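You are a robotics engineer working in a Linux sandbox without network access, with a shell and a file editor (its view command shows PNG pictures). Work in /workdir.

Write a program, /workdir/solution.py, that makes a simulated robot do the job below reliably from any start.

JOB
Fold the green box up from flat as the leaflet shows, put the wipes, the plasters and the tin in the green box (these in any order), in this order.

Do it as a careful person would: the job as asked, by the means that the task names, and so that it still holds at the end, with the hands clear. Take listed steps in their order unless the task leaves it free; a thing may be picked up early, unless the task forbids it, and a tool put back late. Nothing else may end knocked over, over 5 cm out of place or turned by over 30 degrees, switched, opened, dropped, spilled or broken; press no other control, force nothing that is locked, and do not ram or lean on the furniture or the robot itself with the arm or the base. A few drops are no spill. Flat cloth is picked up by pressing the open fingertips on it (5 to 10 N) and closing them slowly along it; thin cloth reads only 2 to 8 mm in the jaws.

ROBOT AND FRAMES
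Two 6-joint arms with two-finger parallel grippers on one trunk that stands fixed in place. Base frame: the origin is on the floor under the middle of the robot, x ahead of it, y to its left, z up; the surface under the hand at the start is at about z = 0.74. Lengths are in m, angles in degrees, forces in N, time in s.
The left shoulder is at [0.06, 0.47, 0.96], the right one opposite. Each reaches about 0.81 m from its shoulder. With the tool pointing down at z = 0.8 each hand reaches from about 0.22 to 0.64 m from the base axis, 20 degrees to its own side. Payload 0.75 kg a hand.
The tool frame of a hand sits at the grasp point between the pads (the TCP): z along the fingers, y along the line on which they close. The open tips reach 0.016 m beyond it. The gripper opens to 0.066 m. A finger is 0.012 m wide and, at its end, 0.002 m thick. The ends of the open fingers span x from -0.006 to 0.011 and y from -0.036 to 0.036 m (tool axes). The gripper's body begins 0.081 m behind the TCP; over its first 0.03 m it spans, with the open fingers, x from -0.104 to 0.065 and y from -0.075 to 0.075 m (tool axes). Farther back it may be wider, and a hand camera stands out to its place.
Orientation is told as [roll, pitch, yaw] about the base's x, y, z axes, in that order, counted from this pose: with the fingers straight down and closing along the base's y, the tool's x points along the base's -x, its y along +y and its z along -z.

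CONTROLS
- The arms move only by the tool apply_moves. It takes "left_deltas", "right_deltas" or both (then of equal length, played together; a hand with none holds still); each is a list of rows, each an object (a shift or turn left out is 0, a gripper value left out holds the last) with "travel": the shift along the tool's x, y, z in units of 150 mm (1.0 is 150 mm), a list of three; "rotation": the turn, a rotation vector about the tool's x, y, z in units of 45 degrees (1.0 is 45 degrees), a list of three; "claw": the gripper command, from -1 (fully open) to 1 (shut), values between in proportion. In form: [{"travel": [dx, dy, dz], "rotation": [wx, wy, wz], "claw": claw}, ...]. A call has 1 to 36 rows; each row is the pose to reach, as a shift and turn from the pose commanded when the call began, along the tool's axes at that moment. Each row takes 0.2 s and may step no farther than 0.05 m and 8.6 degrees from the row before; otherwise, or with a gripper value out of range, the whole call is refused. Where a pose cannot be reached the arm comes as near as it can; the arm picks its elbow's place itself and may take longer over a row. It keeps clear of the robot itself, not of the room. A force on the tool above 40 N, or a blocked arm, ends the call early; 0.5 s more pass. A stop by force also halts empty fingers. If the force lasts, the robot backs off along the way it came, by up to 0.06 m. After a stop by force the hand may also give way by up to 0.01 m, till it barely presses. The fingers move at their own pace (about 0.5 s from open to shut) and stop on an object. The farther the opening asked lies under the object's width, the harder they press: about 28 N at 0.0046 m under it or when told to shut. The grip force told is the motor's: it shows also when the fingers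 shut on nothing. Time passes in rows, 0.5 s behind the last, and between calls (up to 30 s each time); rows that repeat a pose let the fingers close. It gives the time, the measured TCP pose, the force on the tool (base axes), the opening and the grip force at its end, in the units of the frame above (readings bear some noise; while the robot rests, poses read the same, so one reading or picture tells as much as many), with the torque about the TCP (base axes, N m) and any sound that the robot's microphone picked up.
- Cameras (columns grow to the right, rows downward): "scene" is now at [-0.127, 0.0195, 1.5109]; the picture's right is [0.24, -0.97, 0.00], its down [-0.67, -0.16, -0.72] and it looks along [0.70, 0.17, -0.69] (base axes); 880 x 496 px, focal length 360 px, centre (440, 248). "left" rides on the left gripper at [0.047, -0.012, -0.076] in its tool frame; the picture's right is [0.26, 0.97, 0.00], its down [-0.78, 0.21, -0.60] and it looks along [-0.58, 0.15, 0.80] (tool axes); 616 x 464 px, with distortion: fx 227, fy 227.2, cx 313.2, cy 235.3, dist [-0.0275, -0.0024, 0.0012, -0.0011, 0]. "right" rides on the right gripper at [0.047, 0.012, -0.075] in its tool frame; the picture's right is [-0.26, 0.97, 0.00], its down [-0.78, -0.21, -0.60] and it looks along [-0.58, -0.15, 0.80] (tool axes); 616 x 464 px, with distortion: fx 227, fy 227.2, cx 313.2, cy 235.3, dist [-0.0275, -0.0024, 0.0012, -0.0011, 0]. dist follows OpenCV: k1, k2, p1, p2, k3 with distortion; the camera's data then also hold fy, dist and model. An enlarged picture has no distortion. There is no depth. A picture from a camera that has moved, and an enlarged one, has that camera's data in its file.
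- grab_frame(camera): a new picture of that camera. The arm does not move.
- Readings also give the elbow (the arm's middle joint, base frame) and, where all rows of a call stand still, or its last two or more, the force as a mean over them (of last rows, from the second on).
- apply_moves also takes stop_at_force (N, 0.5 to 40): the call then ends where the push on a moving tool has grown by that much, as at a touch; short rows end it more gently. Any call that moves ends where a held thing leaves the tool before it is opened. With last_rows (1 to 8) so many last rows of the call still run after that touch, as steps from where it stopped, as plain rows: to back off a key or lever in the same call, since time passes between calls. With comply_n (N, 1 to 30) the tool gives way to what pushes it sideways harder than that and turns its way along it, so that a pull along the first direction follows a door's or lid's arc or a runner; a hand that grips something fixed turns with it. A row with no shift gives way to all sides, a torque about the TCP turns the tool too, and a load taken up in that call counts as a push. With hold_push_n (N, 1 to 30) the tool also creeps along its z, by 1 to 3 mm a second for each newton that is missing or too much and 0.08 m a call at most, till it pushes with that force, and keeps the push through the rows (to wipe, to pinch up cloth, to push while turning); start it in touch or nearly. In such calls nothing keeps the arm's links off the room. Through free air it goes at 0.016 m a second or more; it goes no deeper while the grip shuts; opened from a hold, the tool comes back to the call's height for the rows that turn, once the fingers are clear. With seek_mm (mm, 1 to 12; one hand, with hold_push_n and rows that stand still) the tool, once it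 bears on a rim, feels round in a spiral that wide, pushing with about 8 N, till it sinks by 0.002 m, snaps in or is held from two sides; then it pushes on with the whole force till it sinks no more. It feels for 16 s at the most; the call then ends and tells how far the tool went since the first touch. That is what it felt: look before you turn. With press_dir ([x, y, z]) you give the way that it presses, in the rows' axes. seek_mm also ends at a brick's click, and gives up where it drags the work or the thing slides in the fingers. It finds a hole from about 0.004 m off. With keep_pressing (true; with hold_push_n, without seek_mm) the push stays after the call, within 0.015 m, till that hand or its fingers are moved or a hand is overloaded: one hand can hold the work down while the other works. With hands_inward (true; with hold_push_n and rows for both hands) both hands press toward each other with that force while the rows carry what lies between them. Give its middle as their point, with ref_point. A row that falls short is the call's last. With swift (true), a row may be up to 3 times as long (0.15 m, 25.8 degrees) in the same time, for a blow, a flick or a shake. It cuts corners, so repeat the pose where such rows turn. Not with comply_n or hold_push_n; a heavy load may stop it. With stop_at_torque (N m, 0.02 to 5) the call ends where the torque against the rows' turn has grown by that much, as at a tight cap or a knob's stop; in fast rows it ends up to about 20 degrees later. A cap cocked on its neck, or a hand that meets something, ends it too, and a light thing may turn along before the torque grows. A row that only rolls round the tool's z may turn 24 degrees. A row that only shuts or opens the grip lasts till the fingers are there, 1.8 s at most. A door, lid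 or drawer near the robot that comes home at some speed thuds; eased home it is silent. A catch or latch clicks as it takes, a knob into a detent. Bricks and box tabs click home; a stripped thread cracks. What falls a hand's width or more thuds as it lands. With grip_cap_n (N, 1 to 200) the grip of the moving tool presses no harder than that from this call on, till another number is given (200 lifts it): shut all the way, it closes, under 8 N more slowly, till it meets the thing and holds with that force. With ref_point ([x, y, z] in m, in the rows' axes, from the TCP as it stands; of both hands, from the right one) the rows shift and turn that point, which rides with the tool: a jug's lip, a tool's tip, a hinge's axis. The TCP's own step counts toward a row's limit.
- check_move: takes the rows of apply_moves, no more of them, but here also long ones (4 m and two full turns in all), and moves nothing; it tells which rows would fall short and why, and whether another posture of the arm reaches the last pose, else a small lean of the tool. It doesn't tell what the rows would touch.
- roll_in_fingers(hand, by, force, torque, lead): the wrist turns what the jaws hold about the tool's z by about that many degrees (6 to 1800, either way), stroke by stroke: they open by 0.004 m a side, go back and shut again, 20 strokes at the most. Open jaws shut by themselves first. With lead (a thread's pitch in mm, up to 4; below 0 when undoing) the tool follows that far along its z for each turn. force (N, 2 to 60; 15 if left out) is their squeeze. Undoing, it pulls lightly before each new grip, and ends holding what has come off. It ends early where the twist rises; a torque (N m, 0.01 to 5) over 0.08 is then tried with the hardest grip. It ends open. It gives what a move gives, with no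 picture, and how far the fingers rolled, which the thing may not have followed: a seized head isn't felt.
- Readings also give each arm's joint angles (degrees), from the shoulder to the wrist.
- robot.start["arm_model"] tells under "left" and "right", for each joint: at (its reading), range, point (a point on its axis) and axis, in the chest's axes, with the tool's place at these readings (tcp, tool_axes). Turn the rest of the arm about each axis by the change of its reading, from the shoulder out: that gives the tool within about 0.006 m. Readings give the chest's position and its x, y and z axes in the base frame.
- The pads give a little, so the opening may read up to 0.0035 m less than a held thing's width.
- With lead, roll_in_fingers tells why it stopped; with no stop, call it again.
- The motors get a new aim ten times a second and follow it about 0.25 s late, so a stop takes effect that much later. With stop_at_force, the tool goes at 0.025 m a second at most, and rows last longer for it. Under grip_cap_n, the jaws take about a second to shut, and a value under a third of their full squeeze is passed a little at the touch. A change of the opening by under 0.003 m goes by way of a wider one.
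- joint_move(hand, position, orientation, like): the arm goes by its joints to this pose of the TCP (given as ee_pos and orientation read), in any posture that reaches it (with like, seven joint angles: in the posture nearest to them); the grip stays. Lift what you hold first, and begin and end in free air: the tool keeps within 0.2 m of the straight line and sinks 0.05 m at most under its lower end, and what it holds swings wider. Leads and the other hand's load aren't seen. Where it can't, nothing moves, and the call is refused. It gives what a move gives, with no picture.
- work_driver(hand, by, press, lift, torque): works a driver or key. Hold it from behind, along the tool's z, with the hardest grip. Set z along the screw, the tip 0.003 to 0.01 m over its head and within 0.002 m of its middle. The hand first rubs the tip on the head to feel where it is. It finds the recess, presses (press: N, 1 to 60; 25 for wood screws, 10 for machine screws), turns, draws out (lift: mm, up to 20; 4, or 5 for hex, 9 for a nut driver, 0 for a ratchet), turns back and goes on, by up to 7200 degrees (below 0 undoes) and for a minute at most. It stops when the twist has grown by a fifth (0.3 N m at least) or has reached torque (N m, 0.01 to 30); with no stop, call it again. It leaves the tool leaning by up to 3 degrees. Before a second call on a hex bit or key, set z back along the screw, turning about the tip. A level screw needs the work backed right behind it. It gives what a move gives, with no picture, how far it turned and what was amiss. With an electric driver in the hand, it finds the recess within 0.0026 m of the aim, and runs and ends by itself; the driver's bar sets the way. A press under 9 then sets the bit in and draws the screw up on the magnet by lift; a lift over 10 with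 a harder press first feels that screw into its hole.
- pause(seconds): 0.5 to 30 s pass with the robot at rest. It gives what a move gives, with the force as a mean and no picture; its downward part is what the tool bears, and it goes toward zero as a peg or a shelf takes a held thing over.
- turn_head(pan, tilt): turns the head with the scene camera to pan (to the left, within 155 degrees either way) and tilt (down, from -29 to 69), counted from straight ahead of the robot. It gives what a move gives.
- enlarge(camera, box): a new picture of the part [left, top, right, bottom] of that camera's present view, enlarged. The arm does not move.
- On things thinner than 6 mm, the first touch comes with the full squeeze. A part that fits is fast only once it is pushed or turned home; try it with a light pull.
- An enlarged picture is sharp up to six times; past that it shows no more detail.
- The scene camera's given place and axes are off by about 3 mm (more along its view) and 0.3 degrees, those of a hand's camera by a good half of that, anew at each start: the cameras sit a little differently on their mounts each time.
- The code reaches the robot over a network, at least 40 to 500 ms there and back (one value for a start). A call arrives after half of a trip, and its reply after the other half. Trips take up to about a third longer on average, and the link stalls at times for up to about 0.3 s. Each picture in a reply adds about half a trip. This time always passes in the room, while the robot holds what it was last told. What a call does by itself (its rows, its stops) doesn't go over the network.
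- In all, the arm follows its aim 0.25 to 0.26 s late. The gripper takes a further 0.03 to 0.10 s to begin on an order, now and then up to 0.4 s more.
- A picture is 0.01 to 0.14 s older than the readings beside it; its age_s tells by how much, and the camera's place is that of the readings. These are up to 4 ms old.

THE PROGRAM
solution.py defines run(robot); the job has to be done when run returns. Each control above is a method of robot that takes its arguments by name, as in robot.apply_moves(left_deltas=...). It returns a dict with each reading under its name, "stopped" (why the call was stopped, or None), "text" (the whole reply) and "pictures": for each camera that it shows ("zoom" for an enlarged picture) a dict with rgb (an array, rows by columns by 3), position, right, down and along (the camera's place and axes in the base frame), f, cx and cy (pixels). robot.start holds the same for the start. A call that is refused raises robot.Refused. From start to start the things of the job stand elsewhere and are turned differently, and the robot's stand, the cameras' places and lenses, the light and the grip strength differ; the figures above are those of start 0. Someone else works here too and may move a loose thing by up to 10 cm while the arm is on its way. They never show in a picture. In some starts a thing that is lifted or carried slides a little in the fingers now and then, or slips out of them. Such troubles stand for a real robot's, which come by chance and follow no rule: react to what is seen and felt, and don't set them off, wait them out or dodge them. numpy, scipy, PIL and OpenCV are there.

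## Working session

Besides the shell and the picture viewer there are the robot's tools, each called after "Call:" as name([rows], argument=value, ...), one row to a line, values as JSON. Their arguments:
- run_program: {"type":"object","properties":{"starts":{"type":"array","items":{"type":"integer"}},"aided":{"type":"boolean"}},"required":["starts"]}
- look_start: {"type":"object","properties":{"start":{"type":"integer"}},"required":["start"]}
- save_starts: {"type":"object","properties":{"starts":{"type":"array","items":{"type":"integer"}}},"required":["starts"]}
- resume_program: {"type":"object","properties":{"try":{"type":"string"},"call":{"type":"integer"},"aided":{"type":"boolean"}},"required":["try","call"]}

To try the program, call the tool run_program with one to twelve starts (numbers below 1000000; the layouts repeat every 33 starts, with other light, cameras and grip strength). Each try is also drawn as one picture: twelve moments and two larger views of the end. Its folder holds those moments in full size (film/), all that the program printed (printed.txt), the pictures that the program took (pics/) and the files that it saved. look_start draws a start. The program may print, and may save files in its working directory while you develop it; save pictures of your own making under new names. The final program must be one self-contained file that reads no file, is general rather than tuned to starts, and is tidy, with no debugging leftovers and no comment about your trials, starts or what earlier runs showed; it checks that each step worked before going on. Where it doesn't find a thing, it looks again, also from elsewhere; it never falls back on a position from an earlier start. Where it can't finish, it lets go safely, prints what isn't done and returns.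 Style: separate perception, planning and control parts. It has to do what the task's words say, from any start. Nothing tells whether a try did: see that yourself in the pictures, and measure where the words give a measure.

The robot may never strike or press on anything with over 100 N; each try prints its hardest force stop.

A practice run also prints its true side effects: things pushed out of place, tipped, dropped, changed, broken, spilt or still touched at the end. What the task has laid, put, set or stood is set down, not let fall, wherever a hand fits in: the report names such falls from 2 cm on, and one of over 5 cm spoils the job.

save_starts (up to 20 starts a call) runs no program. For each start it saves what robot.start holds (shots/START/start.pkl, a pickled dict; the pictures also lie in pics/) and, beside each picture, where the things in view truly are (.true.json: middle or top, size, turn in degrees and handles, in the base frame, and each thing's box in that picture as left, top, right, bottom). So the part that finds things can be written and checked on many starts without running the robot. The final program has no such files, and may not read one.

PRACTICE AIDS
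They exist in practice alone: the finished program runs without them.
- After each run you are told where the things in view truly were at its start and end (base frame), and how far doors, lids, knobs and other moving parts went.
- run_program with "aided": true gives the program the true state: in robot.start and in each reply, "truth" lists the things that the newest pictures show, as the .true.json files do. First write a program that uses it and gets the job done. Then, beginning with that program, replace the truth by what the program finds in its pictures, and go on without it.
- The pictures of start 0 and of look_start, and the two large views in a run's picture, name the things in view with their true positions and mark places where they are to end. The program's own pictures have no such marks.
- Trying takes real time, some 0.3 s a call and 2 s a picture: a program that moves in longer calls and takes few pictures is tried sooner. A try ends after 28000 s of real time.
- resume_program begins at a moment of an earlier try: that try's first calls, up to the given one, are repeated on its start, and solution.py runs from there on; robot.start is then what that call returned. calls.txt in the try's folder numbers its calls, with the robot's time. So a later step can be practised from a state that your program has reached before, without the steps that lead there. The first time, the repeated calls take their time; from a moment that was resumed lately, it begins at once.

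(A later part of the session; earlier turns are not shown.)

View /workdir/v/a.png

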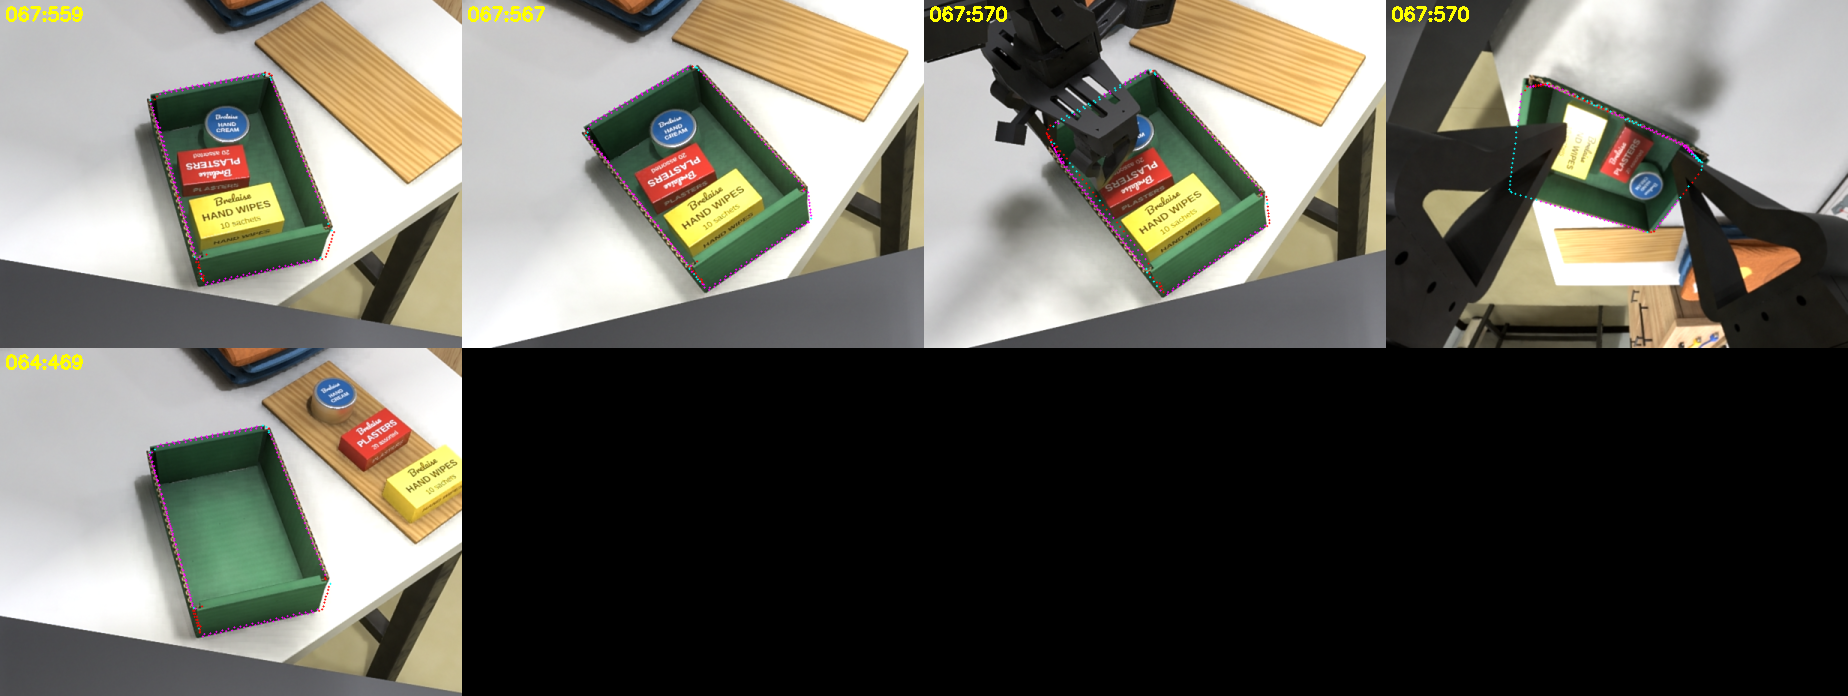

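```bash
cd /workdir; wc -l src/*.py; cat src/g_ctl.py
```

```text
  255 src/a_geo.py
  236 src/b_see.py
  129 src/c_find.py
   80 src/d_goods.py
  481 src/e_plan.py
  488 src/g_ctl.py
  413 src/h_job.py
 2082 total


# ---------------------------------------------------------------------------------------------
# CONTROL
# ---------------------------------------------------------------------------------------------

PARK = {"left": (np.array([0.27, 0.50, 1.06]), R_DOWN), "right": (np.array([0.30, -0.45, 1.05]), R_DOWN)}
PINCH_PRESS, EAR_PRESS, GOODS_GRIP, UPRIGHT, CARRY_Z = 30, 13, 22, 89, TABLE_Z + 0.095
COMPLIANCE = np.array([0.8, 0.12, 0.15, 0.9, 0.3, 5.5])  # degrees per newton metre


class Interrupted(Exception):
    """A motion ended early or could not be made."""


class SagModel:
    """Learns how far the soft joints rest from their aims: an offset, a load term and friction."""

    def __init__(self, hand):
        self.hand, self.slack = hand, np.zeros(6)
        self.weights = np.r_[np.zeros(6), 0, 0.13, 0.14, 0.45, 0.3, 0, np.ones(6)]
        self.C = np.diag(np.r_[[0.15] * 6, 0, 0.03, 0.05, 0.2, 0.2, 0, [0.25] * 6] ** 2)

    def loads(self, q):
        """Gravity torques, friction bands and the fingertips' Jacobian (millimetres and degrees)."""
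        p, R, axes, points = chain(self.hand, q)
        masses = ((points[1:3].mean(0), 0.8, 1), (points[2:4].mean(0), 0.9, 2), (p - 0.125 * R[:, 2], 1.0, 5))
        torque = sum(9.8 * mass * (np.cross(centre - points, -Z) * axes).sum(1) * (np.arange(6) <= last)
                     for centre, mass, last in masses)
        band = np.array([0.13, 0.13 + 0.08 * abs(torque[1]), 0.4, 0.2, 0.22, 0.17])
        return torque, band, np.r_[np.cross(axes, p + R @ TIP - points).T * RAD / MM, axes.T]

    def aim(self, q, push):
        """The aim that brings the joints to q; push tells which way each of them is moving."""
        torque, band, _ = self.loads(q)
        offset, load, friction = self.weights.reshape(3, 6)
        return q - offset - load * torque + friction * band * push

    def advance(self, before, after):
        self.slack = np.clip(self.slack + (after - before) / self.loads(after)[1], -1, 1)

    def learn(self, aim, p, R):
        """Takes in where the hand has come to rest; tells whether that is near where it was expected."""
        torque, band, J = self.loads(aim)
        p0, R0 = chain(self.hand, aim)[:2]
        H = np.c_[J, J * torque, -J * band * self.slack]
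        miss = np.r_[(p + R @ TIP - p0 - R0 @ TIP) / MM, rotvec(R @ R0.T)] - H @ self.weights
        if np.linalg.norm(miss[:3]) > 15:
            return False
        self.C[:6, :6] += np.diag([0.06, 0.05, 0.05, 0.06, 0.06, 0.06]) ** 2
        K = self.C @ H.T @ np.linalg.inv(H @ self.C @ H.T + np.diag([0.7, 0.7, 0.8, 0.4, 0.4, 0.4]) ** 2)
        self.weights, self.C = self.weights + K @ miss, self.C - K @ H @ self.C
        return True


class Arm:
    """Moves one hand through true poses; a waypoint is (position, axes) with or without an opening."""

    def __init__(self, rig, hand):
        self.rig, self.hand, self.sag = rig, hand, SagModel(hand)
        self.wanted = self.aim = None
        self.push, self.opening = np.zeros(6), FULL_OPEN
        self.pressing, self.trim, self.idle_force = 0, np.zeros(3), np.zeros(3)
        self.load = self.origin = None

    def told(self, name):
        return self.rig.readings[f"{self.hand}_{name}"]

    @property
    def reading(self):
        return np.array(self.told("ee_pos")), rpy(*self.told("orientation")), np.delete(self.told("joint angles"), 2)

    @property
    def width(self):
        return self.told("gripper_width")

    @property
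    def holding(self):
        return self.load is not None and abs(self.width - self.load.size[1]) < 0.008

    def true_pose(self, reading):
        p, R = self.rig.belief.true_tool(self.hand, reading)[:2]
        return p + R @ TIP, R

    @property
    def pose(self):
        return self.true_pose(self.reading)

    @property
    def goal(self):
        return self.true_pose((*chain(self.hand, self.wanted)[:2], self.wanted))

    def joints(self, p, R):
        q, spare = self.rig.belief.as_read(self.hand, p - R @ TIP, R)[:2]
        if spare < 0.001 or (q < JOINT_LOW - [0, 0, 0, 0, 4, 0]).any() or (q > JOINT_HIGH).any():
            raise Interrupted("out of reach")
        return q

    def rest_here(self):
        self.aim, self.pressing = self.reading[:2], 0
        self.wanted = posture(self.hand, *self.aim)[0]

    def take_over(self, position=None):
        """Makes the commanded pose a known one, with the elbow up: the present one, or pointing down elsewhere."""
        position, angles = (self.told("ee_pos"), self.told("orientation")) if position is None else (position, [0, 0, 0])
        aim = np.array(position), rpy(*angles)
        q = posture(self.hand, *aim)[0]
        try:
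            stopped = self.rig.call("joint_move", hand=self.hand, position=list(position), orientation=angles,
                                    like=list(np.insert(q, 2, 0)))["stopped"]
        except Interrupted:
            stopped = True
        self.rest_here()
        if not stopped:
            self.aim, self.wanted = aim, q

    def follow(self, way, step=0.025, loaded=False, press=0, **options):
        """Goes along straight pieces, with the jaws whichever way round is nearer.

        loaded: the hand touches something; press: it pushes straight down with this force all the way.
        """
        rows, (p0, R0) = [], self.goal
        for p, R, *opening in way:
            R = R if R[:, 1] @ R0[:, 1] > 0 else R @ HALF_TURN
            w = rotvec(R0.T @ R)
            count = int(max(1, np.ceil(np.linalg.norm(p - p0) / step), np.ceil(np.linalg.norm(w) / 6)))
            rows += [(self.joints(p0 + (p - p0) * t, R0 @ turn(w * t)), opening[0] if opening else None)
                     for t in np.arange(1, count + 1) / count]
            p0, R0 = p, R
        self.play(rows, loaded or press > 0, press, options)

    def go(self, *waypoint, **options):
        self.follow([waypoint], **options)

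    def rise(self, height, **options):
        p, R = self.goal
        self.go(p + Z * height, R, **options)

    def back_off(self, distance, **options):
        self.go(*above(self.goal, distance), **options)

    def swing_path(self, p, R, floor):
        """Joint angles on the way to a pose: all joints turn evenly, but the fingertips stay above the floor."""
        last, path = self.joints(p, R), []
        for q in np.linspace(self.wanted, last, 2 + int(np.abs(last - self.wanted).max() / 2))[1:]:
            place, axes = self.true_pose((*chain(self.hand, q)[:2], q))
            path.append(self.joints(place + Z * (floor - place[2]), axes) if place[2] < floor - MM else q)
        return path

    def swing(self, path, opening=None, step=0.035, loaded=False):
        rows, (p0, R0) = [], chain(self.hand, self.wanted)[:2]
        for q, following in zip(path, path[1:]):
            p, R = chain(self.hand, following)[:2]
            if np.linalg.norm(p - p0) > step or np.linalg.norm(rotvec(R0.T @ R)) > 7:
                rows.append((q, opening))
                p0, R0 = chain(self.hand, q)[:2]
        self.play(rows + [(path[-1], opening)], loaded, 0, {})

    def settle(self):
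        for _ in range(2):
            if np.linalg.norm(self.pose[0] - self.goal[0]) > MM:
                self.go(*self.goal)

    def bear(self, force, sideways=True):
        """Presses straight down where the hand stands, and trims the push by what the motors feel."""
        if force != self.pressing:
            self.go(*self.goal, press=force)
        for _ in range(3):
            excess = self.told("wrist_force") - self.idle_force - Z * force
            excess[:2] *= sideways
            if np.linalg.norm(excess[:2]) > 3 or excess[2] < -2.5 or min(excess[2], -self.trim[2]) > 5:
                self.trim = np.clip(self.trim + excess * [0.5, 0.5, 0.8], -16, [16, 16, 0])
                self.go(*self.goal, press=force)

    def play(self, rows, loaded, press, options):
        last = self.wanted if press else posture(self.hand, *self.reading[:2])[0]
        before, aims = posture(self.hand, *self.aim)[0], []
        if np.abs(np.diff([self.wanted] + [q for q, _ in rows], axis=0)).max() > 90:
            raise Interrupted("the wrist would have to wind round")
        self.trim = self.trim * (press > 0)
        rising = np.arange(self.pressing + 7, press + 7, 7).clip(max=press)
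        for force, q, opening in [(force, last, None) for force in rising] + [(press, *row) for row in rows]:
            effort = (self.trim - Z * force) @ self.sag.loads(q)[2][:3] * MM / RAD
            self.push, last = np.clip(self.push + (q - last) / 0.1, -1, 1), q
            if force > self.pressing:
                self.push = np.where(np.abs(effort) > 0.1 * force, np.sign(effort), self.push)
            if opening is not None and (abs(opening - self.opening) > 0.0031 or opening in (0, FULL_OPEN)):
                self.opening = opening
            aim = self.sag.aim(q, self.push) + COMPLIANCE * effort
            aims += [(between, self.opening) for between in short_steps(self.hand, before, aim)]
            before, self.pressing = aim, force
        done = 0
        while done < len(aims):
            done += self.send(aims[done:done + 36], options)
        if not loaded:
            if not self.sag.learn(aims[-1][0], *self.reading[:2]):
                self.take_over()
            self.idle_force = np.array(self.told("wrist_force"))
        self.wanted = last

    def send(self, aims, options):
        """Plays up to 36 aims and returns how many of them are done."""
        (p0, R0), rows, before = self.aim, [], posture(self.hand, *self.aim)[0]
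        for q, opening in aims:
            p, R = chain(self.hand, q)[:2]
            rows.append({"travel": list(R0.T @ (p - p0) / 0.15), "rotation": list(rotvec(R0.T @ R) / 45),
                         "claw": claw(opening)})
            self.sag.advance(before, q)
            before = q
        reply = self.rig.call("apply_moves", **{self.hand + "_deltas": rows}, **options)
        self.aim = p, R
        if reply["stopped"]:
            self.rest_here()
            if "left the tool" not in reply["stopped"] or self.load and not self.holding:
                raise Interrupted(reply["stopped"])
            row = re.search(r"row (\d+)", reply["stopped"])
            return max(1, int(row.group(1)) - 1) if row else len(aims)
        if any("reach" in key for key in reply):
            self.take_over()
            raise Interrupted("a pose was not reached")
        return len(aims)

    def grip(self, opening, force=200):
        """Opens or shuts the jaws with the arm at rest; returns their width."""
        self.opening = opening
        if self.rig.call("apply_moves", **{self.hand + "_deltas": [{"claw": claw(opening)}]}, grip_cap_n=force)["stopped"]:
            self.aim = self.reading[:2]
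        return self.width


def short_steps(hand, start, end):
    """Joint angles from start to end, so close together that each makes one row."""
    (p0, R0), (p1, R1) = chain(hand, start)[:2], chain(hand, end)[:2]
    count = 1 + int(max(np.linalg.norm(p1 - p0) / 0.047, np.linalg.norm(rotvec(R0.T @ R1)) / 8.2))
    return np.linspace(start, end, count + 1)[1:]


def claw(opening):
    return float(np.clip(1 - 2 * opening / FULL_OPEN, -1, 1))


class Rig:
    """The robot with its latest readings, its two arms and the belief about where things are."""

    def __init__(self, robot):
        self.robot, self.readings, self.belief = robot, robot.start, Belief()
        self.arms = {hand: Arm(self, hand) for hand in SHOULDER}
        self.clicks, self.overview = 0, None

    def call(self, name, **arguments):
        try:
            reply = getattr(self.robot, name)(**arguments)
        except self.robot.Refused as refusal:
            raise Interrupted(f"{name} was refused: {refusal}") from None
        if "left_ee_pos" in reply:
            self.readings = reply
        self.clicks += str(reply.get("heard")).count("click")
        return reply

    def picture(self, camera):
        data = self.call("grab_frame", camera=camera)["pictures"][camera]
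        pic = Picture(data, camera, self.arms[camera].reading if camera in self.arms else None)
        self.belief.locate(pic)
        if camera == "scene":
            self.overview = pic
        return pic

    def close_up(self, point, half=80):
        """An enlarged picture from the scene camera around a point."""
        rows, columns = self.overview.colour.shape[:2]
        halves = np.array([half * columns / rows, half])
        middle = np.clip(self.overview.project(point), halves, [columns, rows] - halves)
        frame = [int(value) for value in np.r_[middle - halves, middle + halves]]
        pic = Picture(self.call("enlarge", camera="scene", box=frame)["pictures"]["zoom"], "scene")
        self.belief.locate(pic)
        return pic


def keep_jaws(way):
    return [waypoint[:2] for waypoint in way]


def jaws_late(way):
    """The jaws answer sooner than the arm, so each opening is ordered one row later."""
    return [way[0][:2]] + [(*pose[:2], earlier[2]) for pose, earlier in zip(way[1:] + way[-1:], way)]


def take_card(arm, pose, opening, force=200):
    """Comes down over an upright panel and shuts the jaws on it."""
    arm.go(*above(pose, 0.05), opening)
    arm.go(*pose)
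    arm.settle()
    if not 0.0007 < arm.grip(0, force) < 0.008:
        raise Interrupted("no card between the fingers")


def pinch_wall(arm, box, wall, roll):
    """Pinches a lying wall between its crease and its edge, and rolls the hand so that the edge comes up."""
    section = Section(box, wall)

    def hold(height, angle, width=66):
        return section.hold(INNER, -4.5, height, angle, width)

    arm.follow([hold(40, roll), hold(6, roll)])
    arm.settle()
    arm.go(*hold(1.4, roll), loaded=True)
    arm.bear(PINCH_PRESS)
    width = arm.grip(0, 9) / MM
    if width > 15:
        arm.follow(keep_jaws(hold(1.4, angle, width - 1) for angle in np.linspace(roll, 44, 12)[1:]), press=PINCH_PRESS)
        roll = 44
    arm.follow([hold(4, roll, width)[:2], hold(8, roll), hold(8, roll)], loaded=True)
    arm.follow([hold(25, roll / 2), hold(70, 0)])


def raise_wall(arm, box, wall):
    """With one fingertip on the base, shuts the jaws under a slanting wall so that it stands up."""
    section, z = Section(box, wall), 1.4
    arm.follow([section.hold(INNER, -8, height, 0, 66) for height in (40, 6)])
    arm.settle()
    arm.go(*section.hold(INNER, -8, z, 1, 66), loaded=True)
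    arm.bear(16)
    arm.follow(section.path(INNER, (-8, z, 1, 66), (-8, z, 5, 30), (-8, z, 30, 8)), press=16, grip_cap_n=12)
    arm.follow(section.path(INNER, (-8, z, 30, 8), (-8, 4, 30, 8), (-8, 7, 0, 48)), loaded=True)
    arm.rise(0.085)


def bend_wall(arm, box, wall):
    """Bends a wall far inward, so that it springs back to nearly upright."""
    take_card(arm, bend_pose(box, wall, box.angle[wall]), 0.036, 12)
    for start, stop in ((box.angle[wall], 128), (128, WALL_BEND), (WALL_BEND, 91)):
        arm.follow([bend_pose(box, wall, angle) for angle in np.linspace(start, stop, 12)[1:]], loaded=True)
    arm.grip(0.04)
    arm.back_off(0.06)


def fold_ear(arm, box, ear):
    """Turns an ear far inward by rolling the wrist, and lets it go where it rests."""
    take_card(arm, ear_pose(box, ear, box.angle[ear]), 0.024)
    for start, stop in ((box.angle[ear], EAR_BEND), (EAR_BEND, 84)):
        angles = np.linspace(start, stop, 2 + int(abs(stop - start) / 5.8))[1:]
        arm.follow([ear_pose(box, ear, angle) for angle in angles], loaded=True)
    arm.grip(0.024)
    arm.rise(0.08)


def tip_box(arm, box, end, wall):
    """Stands the box on one end and lays it back, so that the table creases that end's flap."""
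    take_card(arm, tip_pose(box, end, wall, 0), 0.03)
    arc = [tip_pose(box, end, wall, angle) for angle in np.linspace(0, TIPPING, 22)]
    try:
        arm.follow(arc[1:], loaded=True)
    finally:
        reached = np.argmin([np.linalg.norm(p - arm.goal[0]) for p, _ in arc])
        arm.follow(arc[reached::-1], loaded=True)
    arm.grip(0.03)
    arm.back_off(0.09)


def slide_box(arm, box, path, wall):
    """Slides the box along the path by one of its walls."""
    take_card(arm, wall_grasp(box, wall, height=36), 0.03)
    arm.follow([wall_grasp(box.moved(spot), wall, height=36) for spot in path[1:]], loaded=True, step=0.012)
    arm.grip(0.03)
    arm.back_off(0.08)


def drag_box(arm, box, path, x):
    """Drags the lying card along the path under both fingertips."""
    arm.go(*above(press_pose(box, x), 0.005), FULL_OPEN)
    arm.settle()
    arm.go(*press_pose(box, x), loaded=True)
    for first in range(1, len(path), 2):
        arm.bear(14, sideways=False)
        arm.follow([press_pose(box.moved(spot), x) for spot in path[first:first + 2]], press=14, step=0.008)
    arm.go(arm.pose[0] + Z * 0.01, arm.goal[1], loaded=True)
    arm.rise(0.07)


def hold_ears(arm, box, end, lean):
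    """Holds the box down by the sloping tops of two ears; returns how far along the ears the fingertips stand."""
    along = next((u for u in range(42, 52) if ear_hold(box, end, lean, u)[2] < FULL_OPEN - MM), 52)
    p, R, width = ear_hold(box, end, lean, along)
    arm.go(p + Z * 0.008, R, min(width, FULL_OPEN))
    arm.settle()
    arm.go(p, R, loaded=True)
    arm.bear(EAR_PRESS)
    return along


def draw_walls_up(arm, box, end, lean, along):
    """Closes the fingers that stand on the ears, which draws both long walls upright."""
    start = np.array([box.angle["F"], box.angle["B"]])
    count = max(1, int((UPRIGHT - start.mean()) / 2.6))
    for front, back in np.linspace(start, [UPRIGHT, UPRIGHT], count + 1):
        shape = box.folded(F=front, B=back, **{end + "F": 87, end + "B": 87})
        arm.go(*ear_hold(shape, end, lean, along), press=EAR_PRESS)
        arm.bear(EAR_PRESS)


def level_walls(arm, box):
    """Closes further on the ears, and leans toward the one whose wall stands out more."""
    (p, R), front, back = arm.goal, box.angle["F"], box.angle["B"]
    missing = UPRIGHT - (front + back) / 2
    closing = np.clip(1.6 * missing, 3.2, 8) * MM if missing > 1 else 0
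    arm.go(p - Z * closing / 2, rot(box.R[:, 0], np.clip(1.2 * (back - front), -6, 6)) @ R, arm.opening - closing,
           press=EAR_PRESS)
    arm.bear(EAR_PRESS)


def hold_end(arm, box, end, lean):
    """Holds the box down by the top of a locked end."""
    arm.go(*anchor_pose(box, end, lean, -3.5, 68), 0.05)
    arm.settle()
    arm.go(*anchor_pose(box, end, lean, -3.5, 59), loaded=True)
    arm.bear(12)


def lift_flap(arm, box, end):
    """Stands a creased end flap upright with the back of the inner finger."""
    section, keys = Section(box, end), lift_keys(box, end)
    arm.follow([section.hold(INNER, *key) for key in keys[:2]])
    arm.follow(section.path(INNER, *keys[1:]), loaded=True)


def push_flap_over(arm, box, end):
    """Bends an upright flap over the ears, and brings the outer finger up against the outer wall."""
    section = Section(box, end)
    arm.follow(section.path(INNER, *PUSH_OVER[:3]), loaded=True)
    arm.follow(jaws_late(section.path(INNER, *PUSH_OVER[2:])), loaded=True)


def roll_flap(arm, box, end):
    """Turns the inner wall down between the fingers and strokes the tabs into their slots."""
    section, keys = Section(box, end), PUSH_OVER[-1:] + ROLL_IN
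    for pair in zip(keys, keys[1:]):
        arm.follow(section.path(INNER, *pair), loaded=True, grip_cap_n=30)
    arm.grip(0.0085)
    for z in (17, 13):
        arm.go(*end_pose(box, end, 0, z), loaded=True)
    arm.grip(0.016)
    arm.grip(0.03)
    arm.go(*end_pose(box, end, 0, 125))


def press_end(arm, box, end):
    """Presses on the top of a rolled-in end with shut fingers, at one place after another, till both tabs click."""
    clicks = arm.rig.clicks
    arm.grip(0, 10)
    for y in (0, 32, -32):
        arm.follow([end_pose(box, end, y, z) for z in (72, 65)])
        arm.settle()
        arm.go(*end_pose(box, end, y, 60), loaded=True)
        arm.bear(20)
        arm.go(*end_pose(box, end, y, 72))
        if arm.rig.clicks >= clicks + 2:
            break
    arm.go(*end_pose(box, end, 0, 125), FULL_OPEN)


def pick_up(arm, thing, grasp):
    """Comes down round one of the goods, shuts the jaws on it and lifts it over the box's rim."""
    pose = grasp.pose(thing)
    arm.go(*grasp.hover(thing, thing.top + grasp.dip + 0.008))
    arm.settle()
    arm.go(*pose, step=0.01)
    arm.grip(0, GOODS_GRIP)
    arm.load, arm.origin = thing, pose
    if not arm.holding:
        raise Interrupted(f"the {thing.name} is not between the fingers")
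    arm.follow([at_height(pose, pose[0][2] + 0.012), grasp.hover(thing, CARRY_Z)], step=0.012)


def set_down(arm, pose):
    """Lowers the load till it stands, opens the jaws just enough and rises."""
    arm.go(*at_height(pose, CARRY_Z))
    arm.settle()
    arm.go(pose[0] + Z * 0.03, pose[1], step=0.012)
    arm.settle()
    arm.follow([(pose[0] + Z * 0.006, pose[1]), (pose[0] - Z * 0.002, pose[1])], loaded=True, step=0.008)
    if not arm.holding:
        raise Interrupted(f"the {arm.load.name} has slipped out")
    arm.grip(arm.load.size[1] + RELEASE)
    arm.load = None
    arm.follow([(pose[0] + Z * 0.025, pose[1]), at_height(pose, TRAVEL_Z)], step=0.012)


FOLDS = {"pinch": pinch_wall, "raise": raise_wall, "bend": bend_wall, "ear": fold_ear, "tip": tip_box, "press": press_end}
```

```bash
cd /workdir; cat src/h_job.py
```

```text
# ---------------------------------------------------------------------------------------------
# JOB
# ---------------------------------------------------------------------------------------------

HEAD_VIEWS = ((10, 55), (-15, 60), (35, 55))
CALIBRATION_VIEWS = ((0, 0), (22, 55), (-22, -55), (0, 20))
SURE, UNSURE, FOUND = 0.25, 0.6, 0.7
ALL_PARTS = ("F", "B", *EARS, "L", "R")
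PINCH_ROLLS = (-1.8, -1.2, -2.3)
ATTEMPTS = {"pinch": 10, "raise": 5, "tuck": 6}


class Unfinished(Exception):
    """The job cannot be carried on."""


class Job:
    def __init__(self, robot):
        self.rig = Rig(robot)
        self.left, self.right = self.rig.arms["left"], self.rig.arms["right"]
        self.planner, self.calibrated, self.attempts, self.clicks = None, set(), Counter(), Counter()
        self.outside, self.inside, self.packed = {}, {}, set()

    @property
    def box(self):
        return self.rig.belief.box

    @property
    def latched(self):
        """The ends whose two tabs have clicked, or which have been pressed home as often as makes sense."""
        return [end for end in "LR" if self.clicks[end] >= 2 or self.attempts[f"press {end}"] >= 3]

    def travel(self, arm, p, R, opening=None, floor=TRAVEL_Z, **options):
        """Takes a hand to a pose through free air, by way of its parking place if need be."""
        here, axes = arm.goal
        if np.linalg.norm(p - here) < 0.03 and np.linalg.norm(rotvec(axes.T @ R)) < 20:
            return arm.go(p, R, opening, **options)
        if here[2] < floor - 0.005:
            arm.rise(floor - here[2])
        high = p + Z * max(0, floor - p[2])
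        path = arm.swing_path(high, R, floor)
        if self.planner and not self.planner.is_clear(arm.hand, [arm.wanted] + path):
            arm.swing(arm.swing_path(PARK[arm.hand][0], arm.goal[1], floor), opening, **options)
            path = arm.swing_path(high, R, floor)
        arm.swing(path + ([arm.joints(q, R) for q in np.linspace(high, p, 9)] if high[2] > p[2] else []), opening, **options)

    def park(self, arm):
        if np.linalg.norm(arm.goal[0] - PARK[arm.hand][0]) > 0.03:
            arm.swing(arm.swing_path(*PARK[arm.hand], min(TRAVEL_Z, arm.goal[0][2])))
            arm.take_over()

    def let_go(self):
        """Puts back what a hand carries, opens the jaws a little and lifts both hands clear."""
        for arm in self.rig.arms.values():
            try:
                if arm.holding:
                    self.travel(arm, *at_height(arm.origin, CARRY_Z), floor=CARRY_Z)
                    set_down(arm, arm.origin)
            except Interrupted:
                arm.take_over()
            arm.load = None
            try:
                if arm.width < 0.025:
                    arm.grip(0.03)
                elif arm.told("grip_force") > 3:
                    arm.grip(min(arm.width + 0.01, FULL_OPEN))
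                if arm.goal[0][2] < TRAVEL_Z:
                    arm.back_off(0.03, loaded=True)
                    arm.rise(max(TRAVEL_Z - arm.goal[0][2], 0))
            except Interrupted:
                arm.take_over()

    def survey(self):
        """Parks the hands, finds the blank and maps the table."""
        for arm in self.rig.arms.values():
            arm.take_over(PARK[arm.hand][0])
            self.park(arm)
        ahead = Box(np.r_[0.35, 0.0, 0, np.zeros(len(HINGES))])
        for pan, tilt in HEAD_VIEWS:
            self.rig.call("turn_head", pan=pan, tilt=tilt)
            spot = search_box(ahead, self.rig.picture("scene"), np.arange(-90, 90, 4), 0.6)
            belief = self.rig.belief.copy()
            belief.assume(np.arange(15), ahead.moved(spot).state, [0.01, 0.01, 3] + [1] * len(HINGES))
            sighting = sight_box(belief, [self.rig.close_up(belief.box.p, 100)])
            if sighting.doubt < UNSURE:
                self.rig.belief = sighting.belief
                self.planner = Planner(self.rig, TableMap(self.rig.overview, self.box))
                return
        raise Unfinished("the flat box was not found")

    def sight(self, prior, arms, changed=(), reaches=(16, 10, 6, 4, 3)):
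        """Fits a belief to new pictures from the scene camera and from these hands' cameras."""
        prior = prior.copy()
        prior.loosen(BOX, [0.0005, 0.0005, 0.2] + [0.3] * len(HINGES))
        for end in self.latched:
            prior.expect(0.5, **locked_angles(end))
        for arm in arms:
            prior.loosen(ARM[arm.hand], ARM_DRIFT)
        pics = [self.rig.close_up(prior.box.p + Z * 0.03)] + [self.rig.picture(arm.hand) for arm in arms]
        return sight_box(prior, pics, [part for part in changed if part[0] not in self.latched], reaches)

    def observe(self, arms, changed=(), **options):
        """Updates the belief from where the hands are; tells whether the box showed well enough for that."""
        sighting = self.sight(self.rig.belief, arms, changed, **options)
        unmoved = np.abs((sighting.box.state - self.box.state)[:3] / [0.003, 0.003, 1.5]).max() < 1
        if seen := sighting.doubt < (UNSURE if unmoved else SURE):
            self.rig.belief = sighting.belief
        return seen

    def look(self, arms, changed=()):
        if not self.observe(arms, changed):
            self.look_again(changed)

    def look_again(self, changed=()):
        """Takes the hands out of the way and searches for the box, from one view after another."""
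        self.let_go()
        self.park(self.right)
        for attempt, (pan, tilt) in enumerate(HEAD_VIEWS):
            self.park(self.left)
            self.rig.call("turn_head", pan=pan, tilt=tilt)
            prior = self.rig.belief.copy()
            spot = search_box(self.box, self.rig.picture("scene"), np.arange(-60, 61, 3), 0.3)
            prior.assume(np.arange(3), spot, [0.01, 0.01, 3])
            prior.loosen(slice(3, 15), [3] * len(HINGES))
            parts = ALL_PARTS if attempt else changed
            sighting = self.sight(prior, [], parts)
            view = self.planner.view_pose("left", sighting.box.p)
            if view and sighting.doubt < 1:
                self.travel(self.left, *view, FULL_OPEN)
                sighting = self.sight(sighting.belief, [self.left], parts)
            if sighting.doubt < (SURE, 0.4, UNSURE)[attempt]:
                self.rig.belief = sighting.belief
                return
        raise Unfinished("the box cannot be made out")

    def calibrate(self, arm):
        """Looks at the box from several sides, which shows how the arm's readings err."""
        if arm.hand in self.calibrated:
            return
        self.count(f"calibrating the {arm.hand} arm", 3)
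        self.park(self.right if arm is self.left else self.left)
        seen = 0
        for roll, spin in CALIBRATION_VIEWS:
            view = self.planner.view_pose(arm.hand, self.box.p, roll, spin)
            if view:
                self.travel(arm, *view, FULL_OPEN)
                sighting = self.sight(self.rig.belief, [arm], reaches=(40, 40, 25, 12, 8, 4, 3)[2 * (seen > 1):])
                if sighting.doubt < SURE:
                    self.rig.belief, seen = sighting.belief, seen + 1
        if seen < 2:
            raise Interrupted(f"the {arm.hand} camera does not show the box")
        self.calibrated.add(arm.hand)

    def get_ready(self, ways):
        """Brings the hands to where their ways begin and makes sure that the box is still in place."""
        before, arms = self.box, [self.rig.arms[way.hand] for way in ways]
        for arm in arms:
            self.calibrate(arm)
        if self.right not in arms:
            self.park(self.right)
        for arm, way in zip(arms, ways):
            self.travel(arm, *way.start(before))
        self.look(arms)
        at_start = all(np.linalg.norm(arm.goal[0] - way.start(self.box)[0]) < 0.015 for arm, way in zip(arms, ways))
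        return at_start and abs(self.box.yaw - before.yaw) < 5

    def expect_change(self, spot=None, **angles):
        belief = self.rig.belief
        belief.assume(np.arange(3), self.box.state[:3] if spot is None else spot, [0.01, 0.01, 5])
        belief.loosen(slice(3, 15), [2] * len(HINGES))
        belief.expect(6, **angles)

    def move_box(self, way, path):
        if not self.get_ready([way]):
            return
        path = path + np.outer(np.linspace(1, 0, len(path)), self.box.state[:3] - path[0])
        (slide_box if "wall" in way.options else drag_box)(self.left, self.box, path, **way.options)
        self.expect_change(path[-1])
        self.look([self.left])

    def fold(self, step, way):
        if self.get_ready([way]):
            options = dict(way.options)
            if step.kind == "pinch":
                options["roll"] = PINCH_ROLLS[(self.attempts[step.name] - 1) % 3] if self.box.angle[step.part] < 8 else 0
            FOLDS[step.kind](self.left, self.box, step.part, **options)
            self.expect_change(**step.result)
            self.look([self.left], [step.part])

    def tuck(self, step, ways):
        """Locks one end with the left hand while the right hand holds the other end."""
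        if not self.get_ready(ways):
            return
        end, held, arms = step.part, other(step.part), [self.left, self.right]
        if is_locked(self.box, held):
            hold_end(self.right, self.box, held, **ways[1].options)
            lift_flap(self.left, self.box, end)
        else:
            along = hold_ears(self.right, self.box, held, **ways[1].options)
            lift_flap(self.left, self.box, end)
            draw_walls_up(self.right, self.box, held, along=along, **ways[1].options)
        self.expect_change(F=87, B=87, **{end + "o": 84, end + "t": 6, end + "i": 6, end + "F": 88, end + "B": 88})
        for correction in range(3):
            if not self.observe(arms) or self.box.angle[end + "o"] < 70:
                raise Interrupted("the end flap has not come up")
            if min(self.box.angle["F"], self.box.angle["B"]) > 86.5 or correction == 2 or is_locked(self.box, held):
                break
            level_walls(self.right, self.box)
            self.expect_change()
        push_flap_over(self.left, self.box, end)
        roll_flap(self.left, self.box, end)
        self.right.back_off(0.07, loaded=True)
        self.right.take_over()
        self.expect_change(**step.result)
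        self.look(arms, [end])

    def count(self, name, limit):
        self.attempts[name] += 1
        if self.attempts[name] > limit:
            raise Unfinished(f"gave up on: {name}")

    def make_room(self, steps, margin):
        """Moves the box if the steps have too little margin where it is and more elsewhere; tells whether it did."""
        if margin >= ENOUGH:
            return False
        way, path, better = self.planner.relocation(self.box, steps)
        if better < margin + 0.006 or len(path) < 2:
            return False
        self.count(f"moving the box to {steps[0].name}", 5)
        self.move_box(way, path)
        return True

    def next_fold(self, groups):
        """Does one of the folds that are due, or moves the box to where it can be done."""
        rated = [(step, *self.planner.best_ways(step, self.box)) for step in groups[0]]
        step, ways, margin = max(rated, key=lambda option: option[2])
        if self.make_room([later for group in groups for later in group], margin):
            return
        if margin < -0.005:
            raise Unfinished(f"no place found to {step.name}")
        self.count(step.name, ATTEMPTS.get(step.kind, 4))
        clicks = self.rig.clicks
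        try:
            self.tuck(step, ways) if step.kind == "tuck" else self.fold(step, ways[0])
        finally:
            self.clicks[step.part] += self.rig.clicks - clicks

    def fold_box(self):
        while groups := folds_to_do(self.box, self.latched):
            try:
                self.calibrate(self.left)
                self.next_fold(groups)
            except Interrupted as reason:
                print("Step interrupted:", reason)
                self.expect_change()
                self.look_again(ALL_PARTS)

    @property
    def things(self):
        """The goods where they were last seen; those inside the box move with it."""
        return self.outside | {name: thing.carried(ORIGIN, frame_of(self.box)) for name, thing in self.inside.items()}

    def note(self, thing):
        self.forget(thing.name)
        if self.box.room_inside(thing.p) > 0:
            self.inside[thing.name] = thing.carried(frame_of(self.box), ORIGIN)
        else:
            self.outside[thing.name] = thing

    def forget(self, name):
        self.outside.pop(name, None)
        self.inside.pop(name, None)

    def searching_pictures(self, last):
        """Pictures of the table: as things stand, then with the hands aside, then from the hands' own cameras."""
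        yield self.rig.picture("scene")
        for arm in self.rig.arms.values():
            self.park(arm)
        for pan, tilt in HEAD_VIEWS[::-1]:
            self.rig.call("turn_head", pan=pan, tilt=tilt)
            yield self.rig.picture("scene")
        for place in [self.box.p] + ([last.p] if last else []):
            for arm in self.rig.arms.values():
                if view := self.planner.view_pose(arm.hand, place):
                    self.travel(arm, *view, FULL_OPEN)
                    yield self.rig.picture(arm.hand)
                    self.park(arm)

    def find(self, name):
        """Searches for one of the goods, in one picture after another."""
        for pic in self.searching_pictures(self.things.get(name)):
            for place in likely_places(name, pic):
                thing, sureness = sight_thing(name, place, self.rig.close_up(place, 45) if pic.source == "scene" else pic, self.box)
                if sureness > FOUND:
                    return self.note(thing)
        self.forget(name)
        raise Unfinished(f"the {name} cannot be found")

    def check(self, thing, spread, arm, scene=True):
        """Fits a thing to the hand's view of it, else to the scene camera's; None if it is not there."""
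        for camera in (arm.hand, "scene")[:1 + scene]:
            pic = self.rig.close_up(thing.p, 45) if camera == "scene" else self.rig.picture(camera)
            seen, sureness = fit_thing(thing, spread, [Patches(thing.name, pic)], self.box)
            if sureness > FOUND:
                return seen
        return None

    def packing(self, name):
        thing, others = self.things[name], [thing for thing in self.things.values() if thing.name != name]
        slot = free_slot(thing, [local for local in self.inside.values() if local.name != name])
        return Packing(thing, self.planner.grasps(thing, [self.box, *others]), slot)

    def transfer(self, step, way):
        """Carries one of the goods to its slot, and looks before taking it and before setting it down."""
        arm, thing, (grasp, release) = self.rig.arms[way.hand], step.thing, way.options.values()
        self.calibrate(arm)
        self.park(self.right if arm is self.left else self.left)
        self.travel(arm, *grasp.hover(thing, TRAVEL_Z), grasp.opening)
        for height in (TRAVEL_Z, thing.top + grasp.dip + 0.025):
            arm.go(*grasp.hover(thing, height))
            seen = self.check(thing, AT_REST, arm)
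            if not seen or np.linalg.norm(seen.p - thing.p) > 0.015:
                return arm.go(*grasp.hover(thing, TRAVEL_Z))
            thing = seen.placed(seen.p, thing.R) if thing.round else seen
        pick_up(arm, thing, grasp)
        self.travel(arm, *at_height(way.start(self.box), CARRY_Z), floor=CARRY_Z)
        if not arm.holding:
            raise Interrupted(f"the {thing.name} has slipped out")
        if not self.observe([arm]):
            raise Interrupted("the box is not where it was")
        slot = step.slot.carried(ORIGIN, frame_of(self.box))
        pose = release.pose(slot)
        held = slot.carried(pose, arm.pose)
        seen = self.check(held, IN_HAND, arm, scene=False) or held
        set_down(arm, (pose[0] + held.p - seen.p, pose[1]))
        seen = self.check(slot, ANYHOW, arm)
        if seen and lies_in(self.box, seen):
            self.note(seen)
            self.packed.add(thing.name)

    def next_transfer(self, name):
        """Puts one of the goods into the box, or moves the box to where that and what follows can be done."""
        self.find(name)
        step = self.packing(name)
        if not step.ways(self.box)[0]:
            if lies_in(self.box, step.thing):
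                return self.packed.add(name)
            raise Unfinished(f"no way found to take the {name}")
        later = [self.packing(other) for other in self.outside if other != name]
        steps = [step] + [other for other in later if other.ways(self.box)[0]]
        ways, margins = zip(*(self.planner.best_ways(other, self.box, WANTED) for other in steps))
        first = not self.inside and not self.attempts[f"moving the box to {step.name}"]
        if self.make_room(steps, min(margins) if first else margins[0]):
            return
        if margins[0] < -0.005:
            raise Unfinished(f"no place found to {step.name}")
        self.transfer(step, ways[0][0])

    def pack(self, name):
        while name not in self.packed:
            self.count(f"packing the {name}", 10)
            try:
                self.next_transfer(name)
            except Interrupted as reason:
                print("Step interrupted:", reason)
                self.look_again()

    def find_goods(self):
        """With the hands aside, looks where the box and the goods are, and which of them no longer lie in it."""
        for arm in self.rig.arms.values():
            self.park(arm)
        self.look([])
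        for name in GOODS:
            try:
                self.find(name)
            except Unfinished as reason:
                print("Not seen:", reason)
        self.packed = {name for name in self.packed if name in self.inside}

    def pack_goods(self):
        self.find_goods()
        for _ in range(2):
            for name in GOODS:
                try:
                    self.pack(name)
                except Unfinished as reason:
                    print("Left for now:", reason)
            self.find_goods()
            if len(self.packed) == len(GOODS):
                break

    def report(self):
        folds = [step.name for group in folds_to_do(self.box, self.latched) for step in group] if self.planner else ["all"]
        missing = [f"folding the box ({', '.join(folds)})"] if folds else []
        missing += [f"end {end} of the box was not heard to lock" for end in self.latched if self.clicks[end] < 2]
        missing += [f"putting the {name} in" for name in GOODS if name not in self.packed]
        print("Not done: " + "; ".join(missing) if missing else "Done: the box is folded and holds all three goods.")

    def run(self):
        try:
            self.survey()
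            self.fold_box()
            self.pack_goods()
        except (Unfinished, Interrupted) as reason:
            print("Stopped:", reason)
            self.let_go()
        self.report()


def run(robot):
    Job(robot).run()
```

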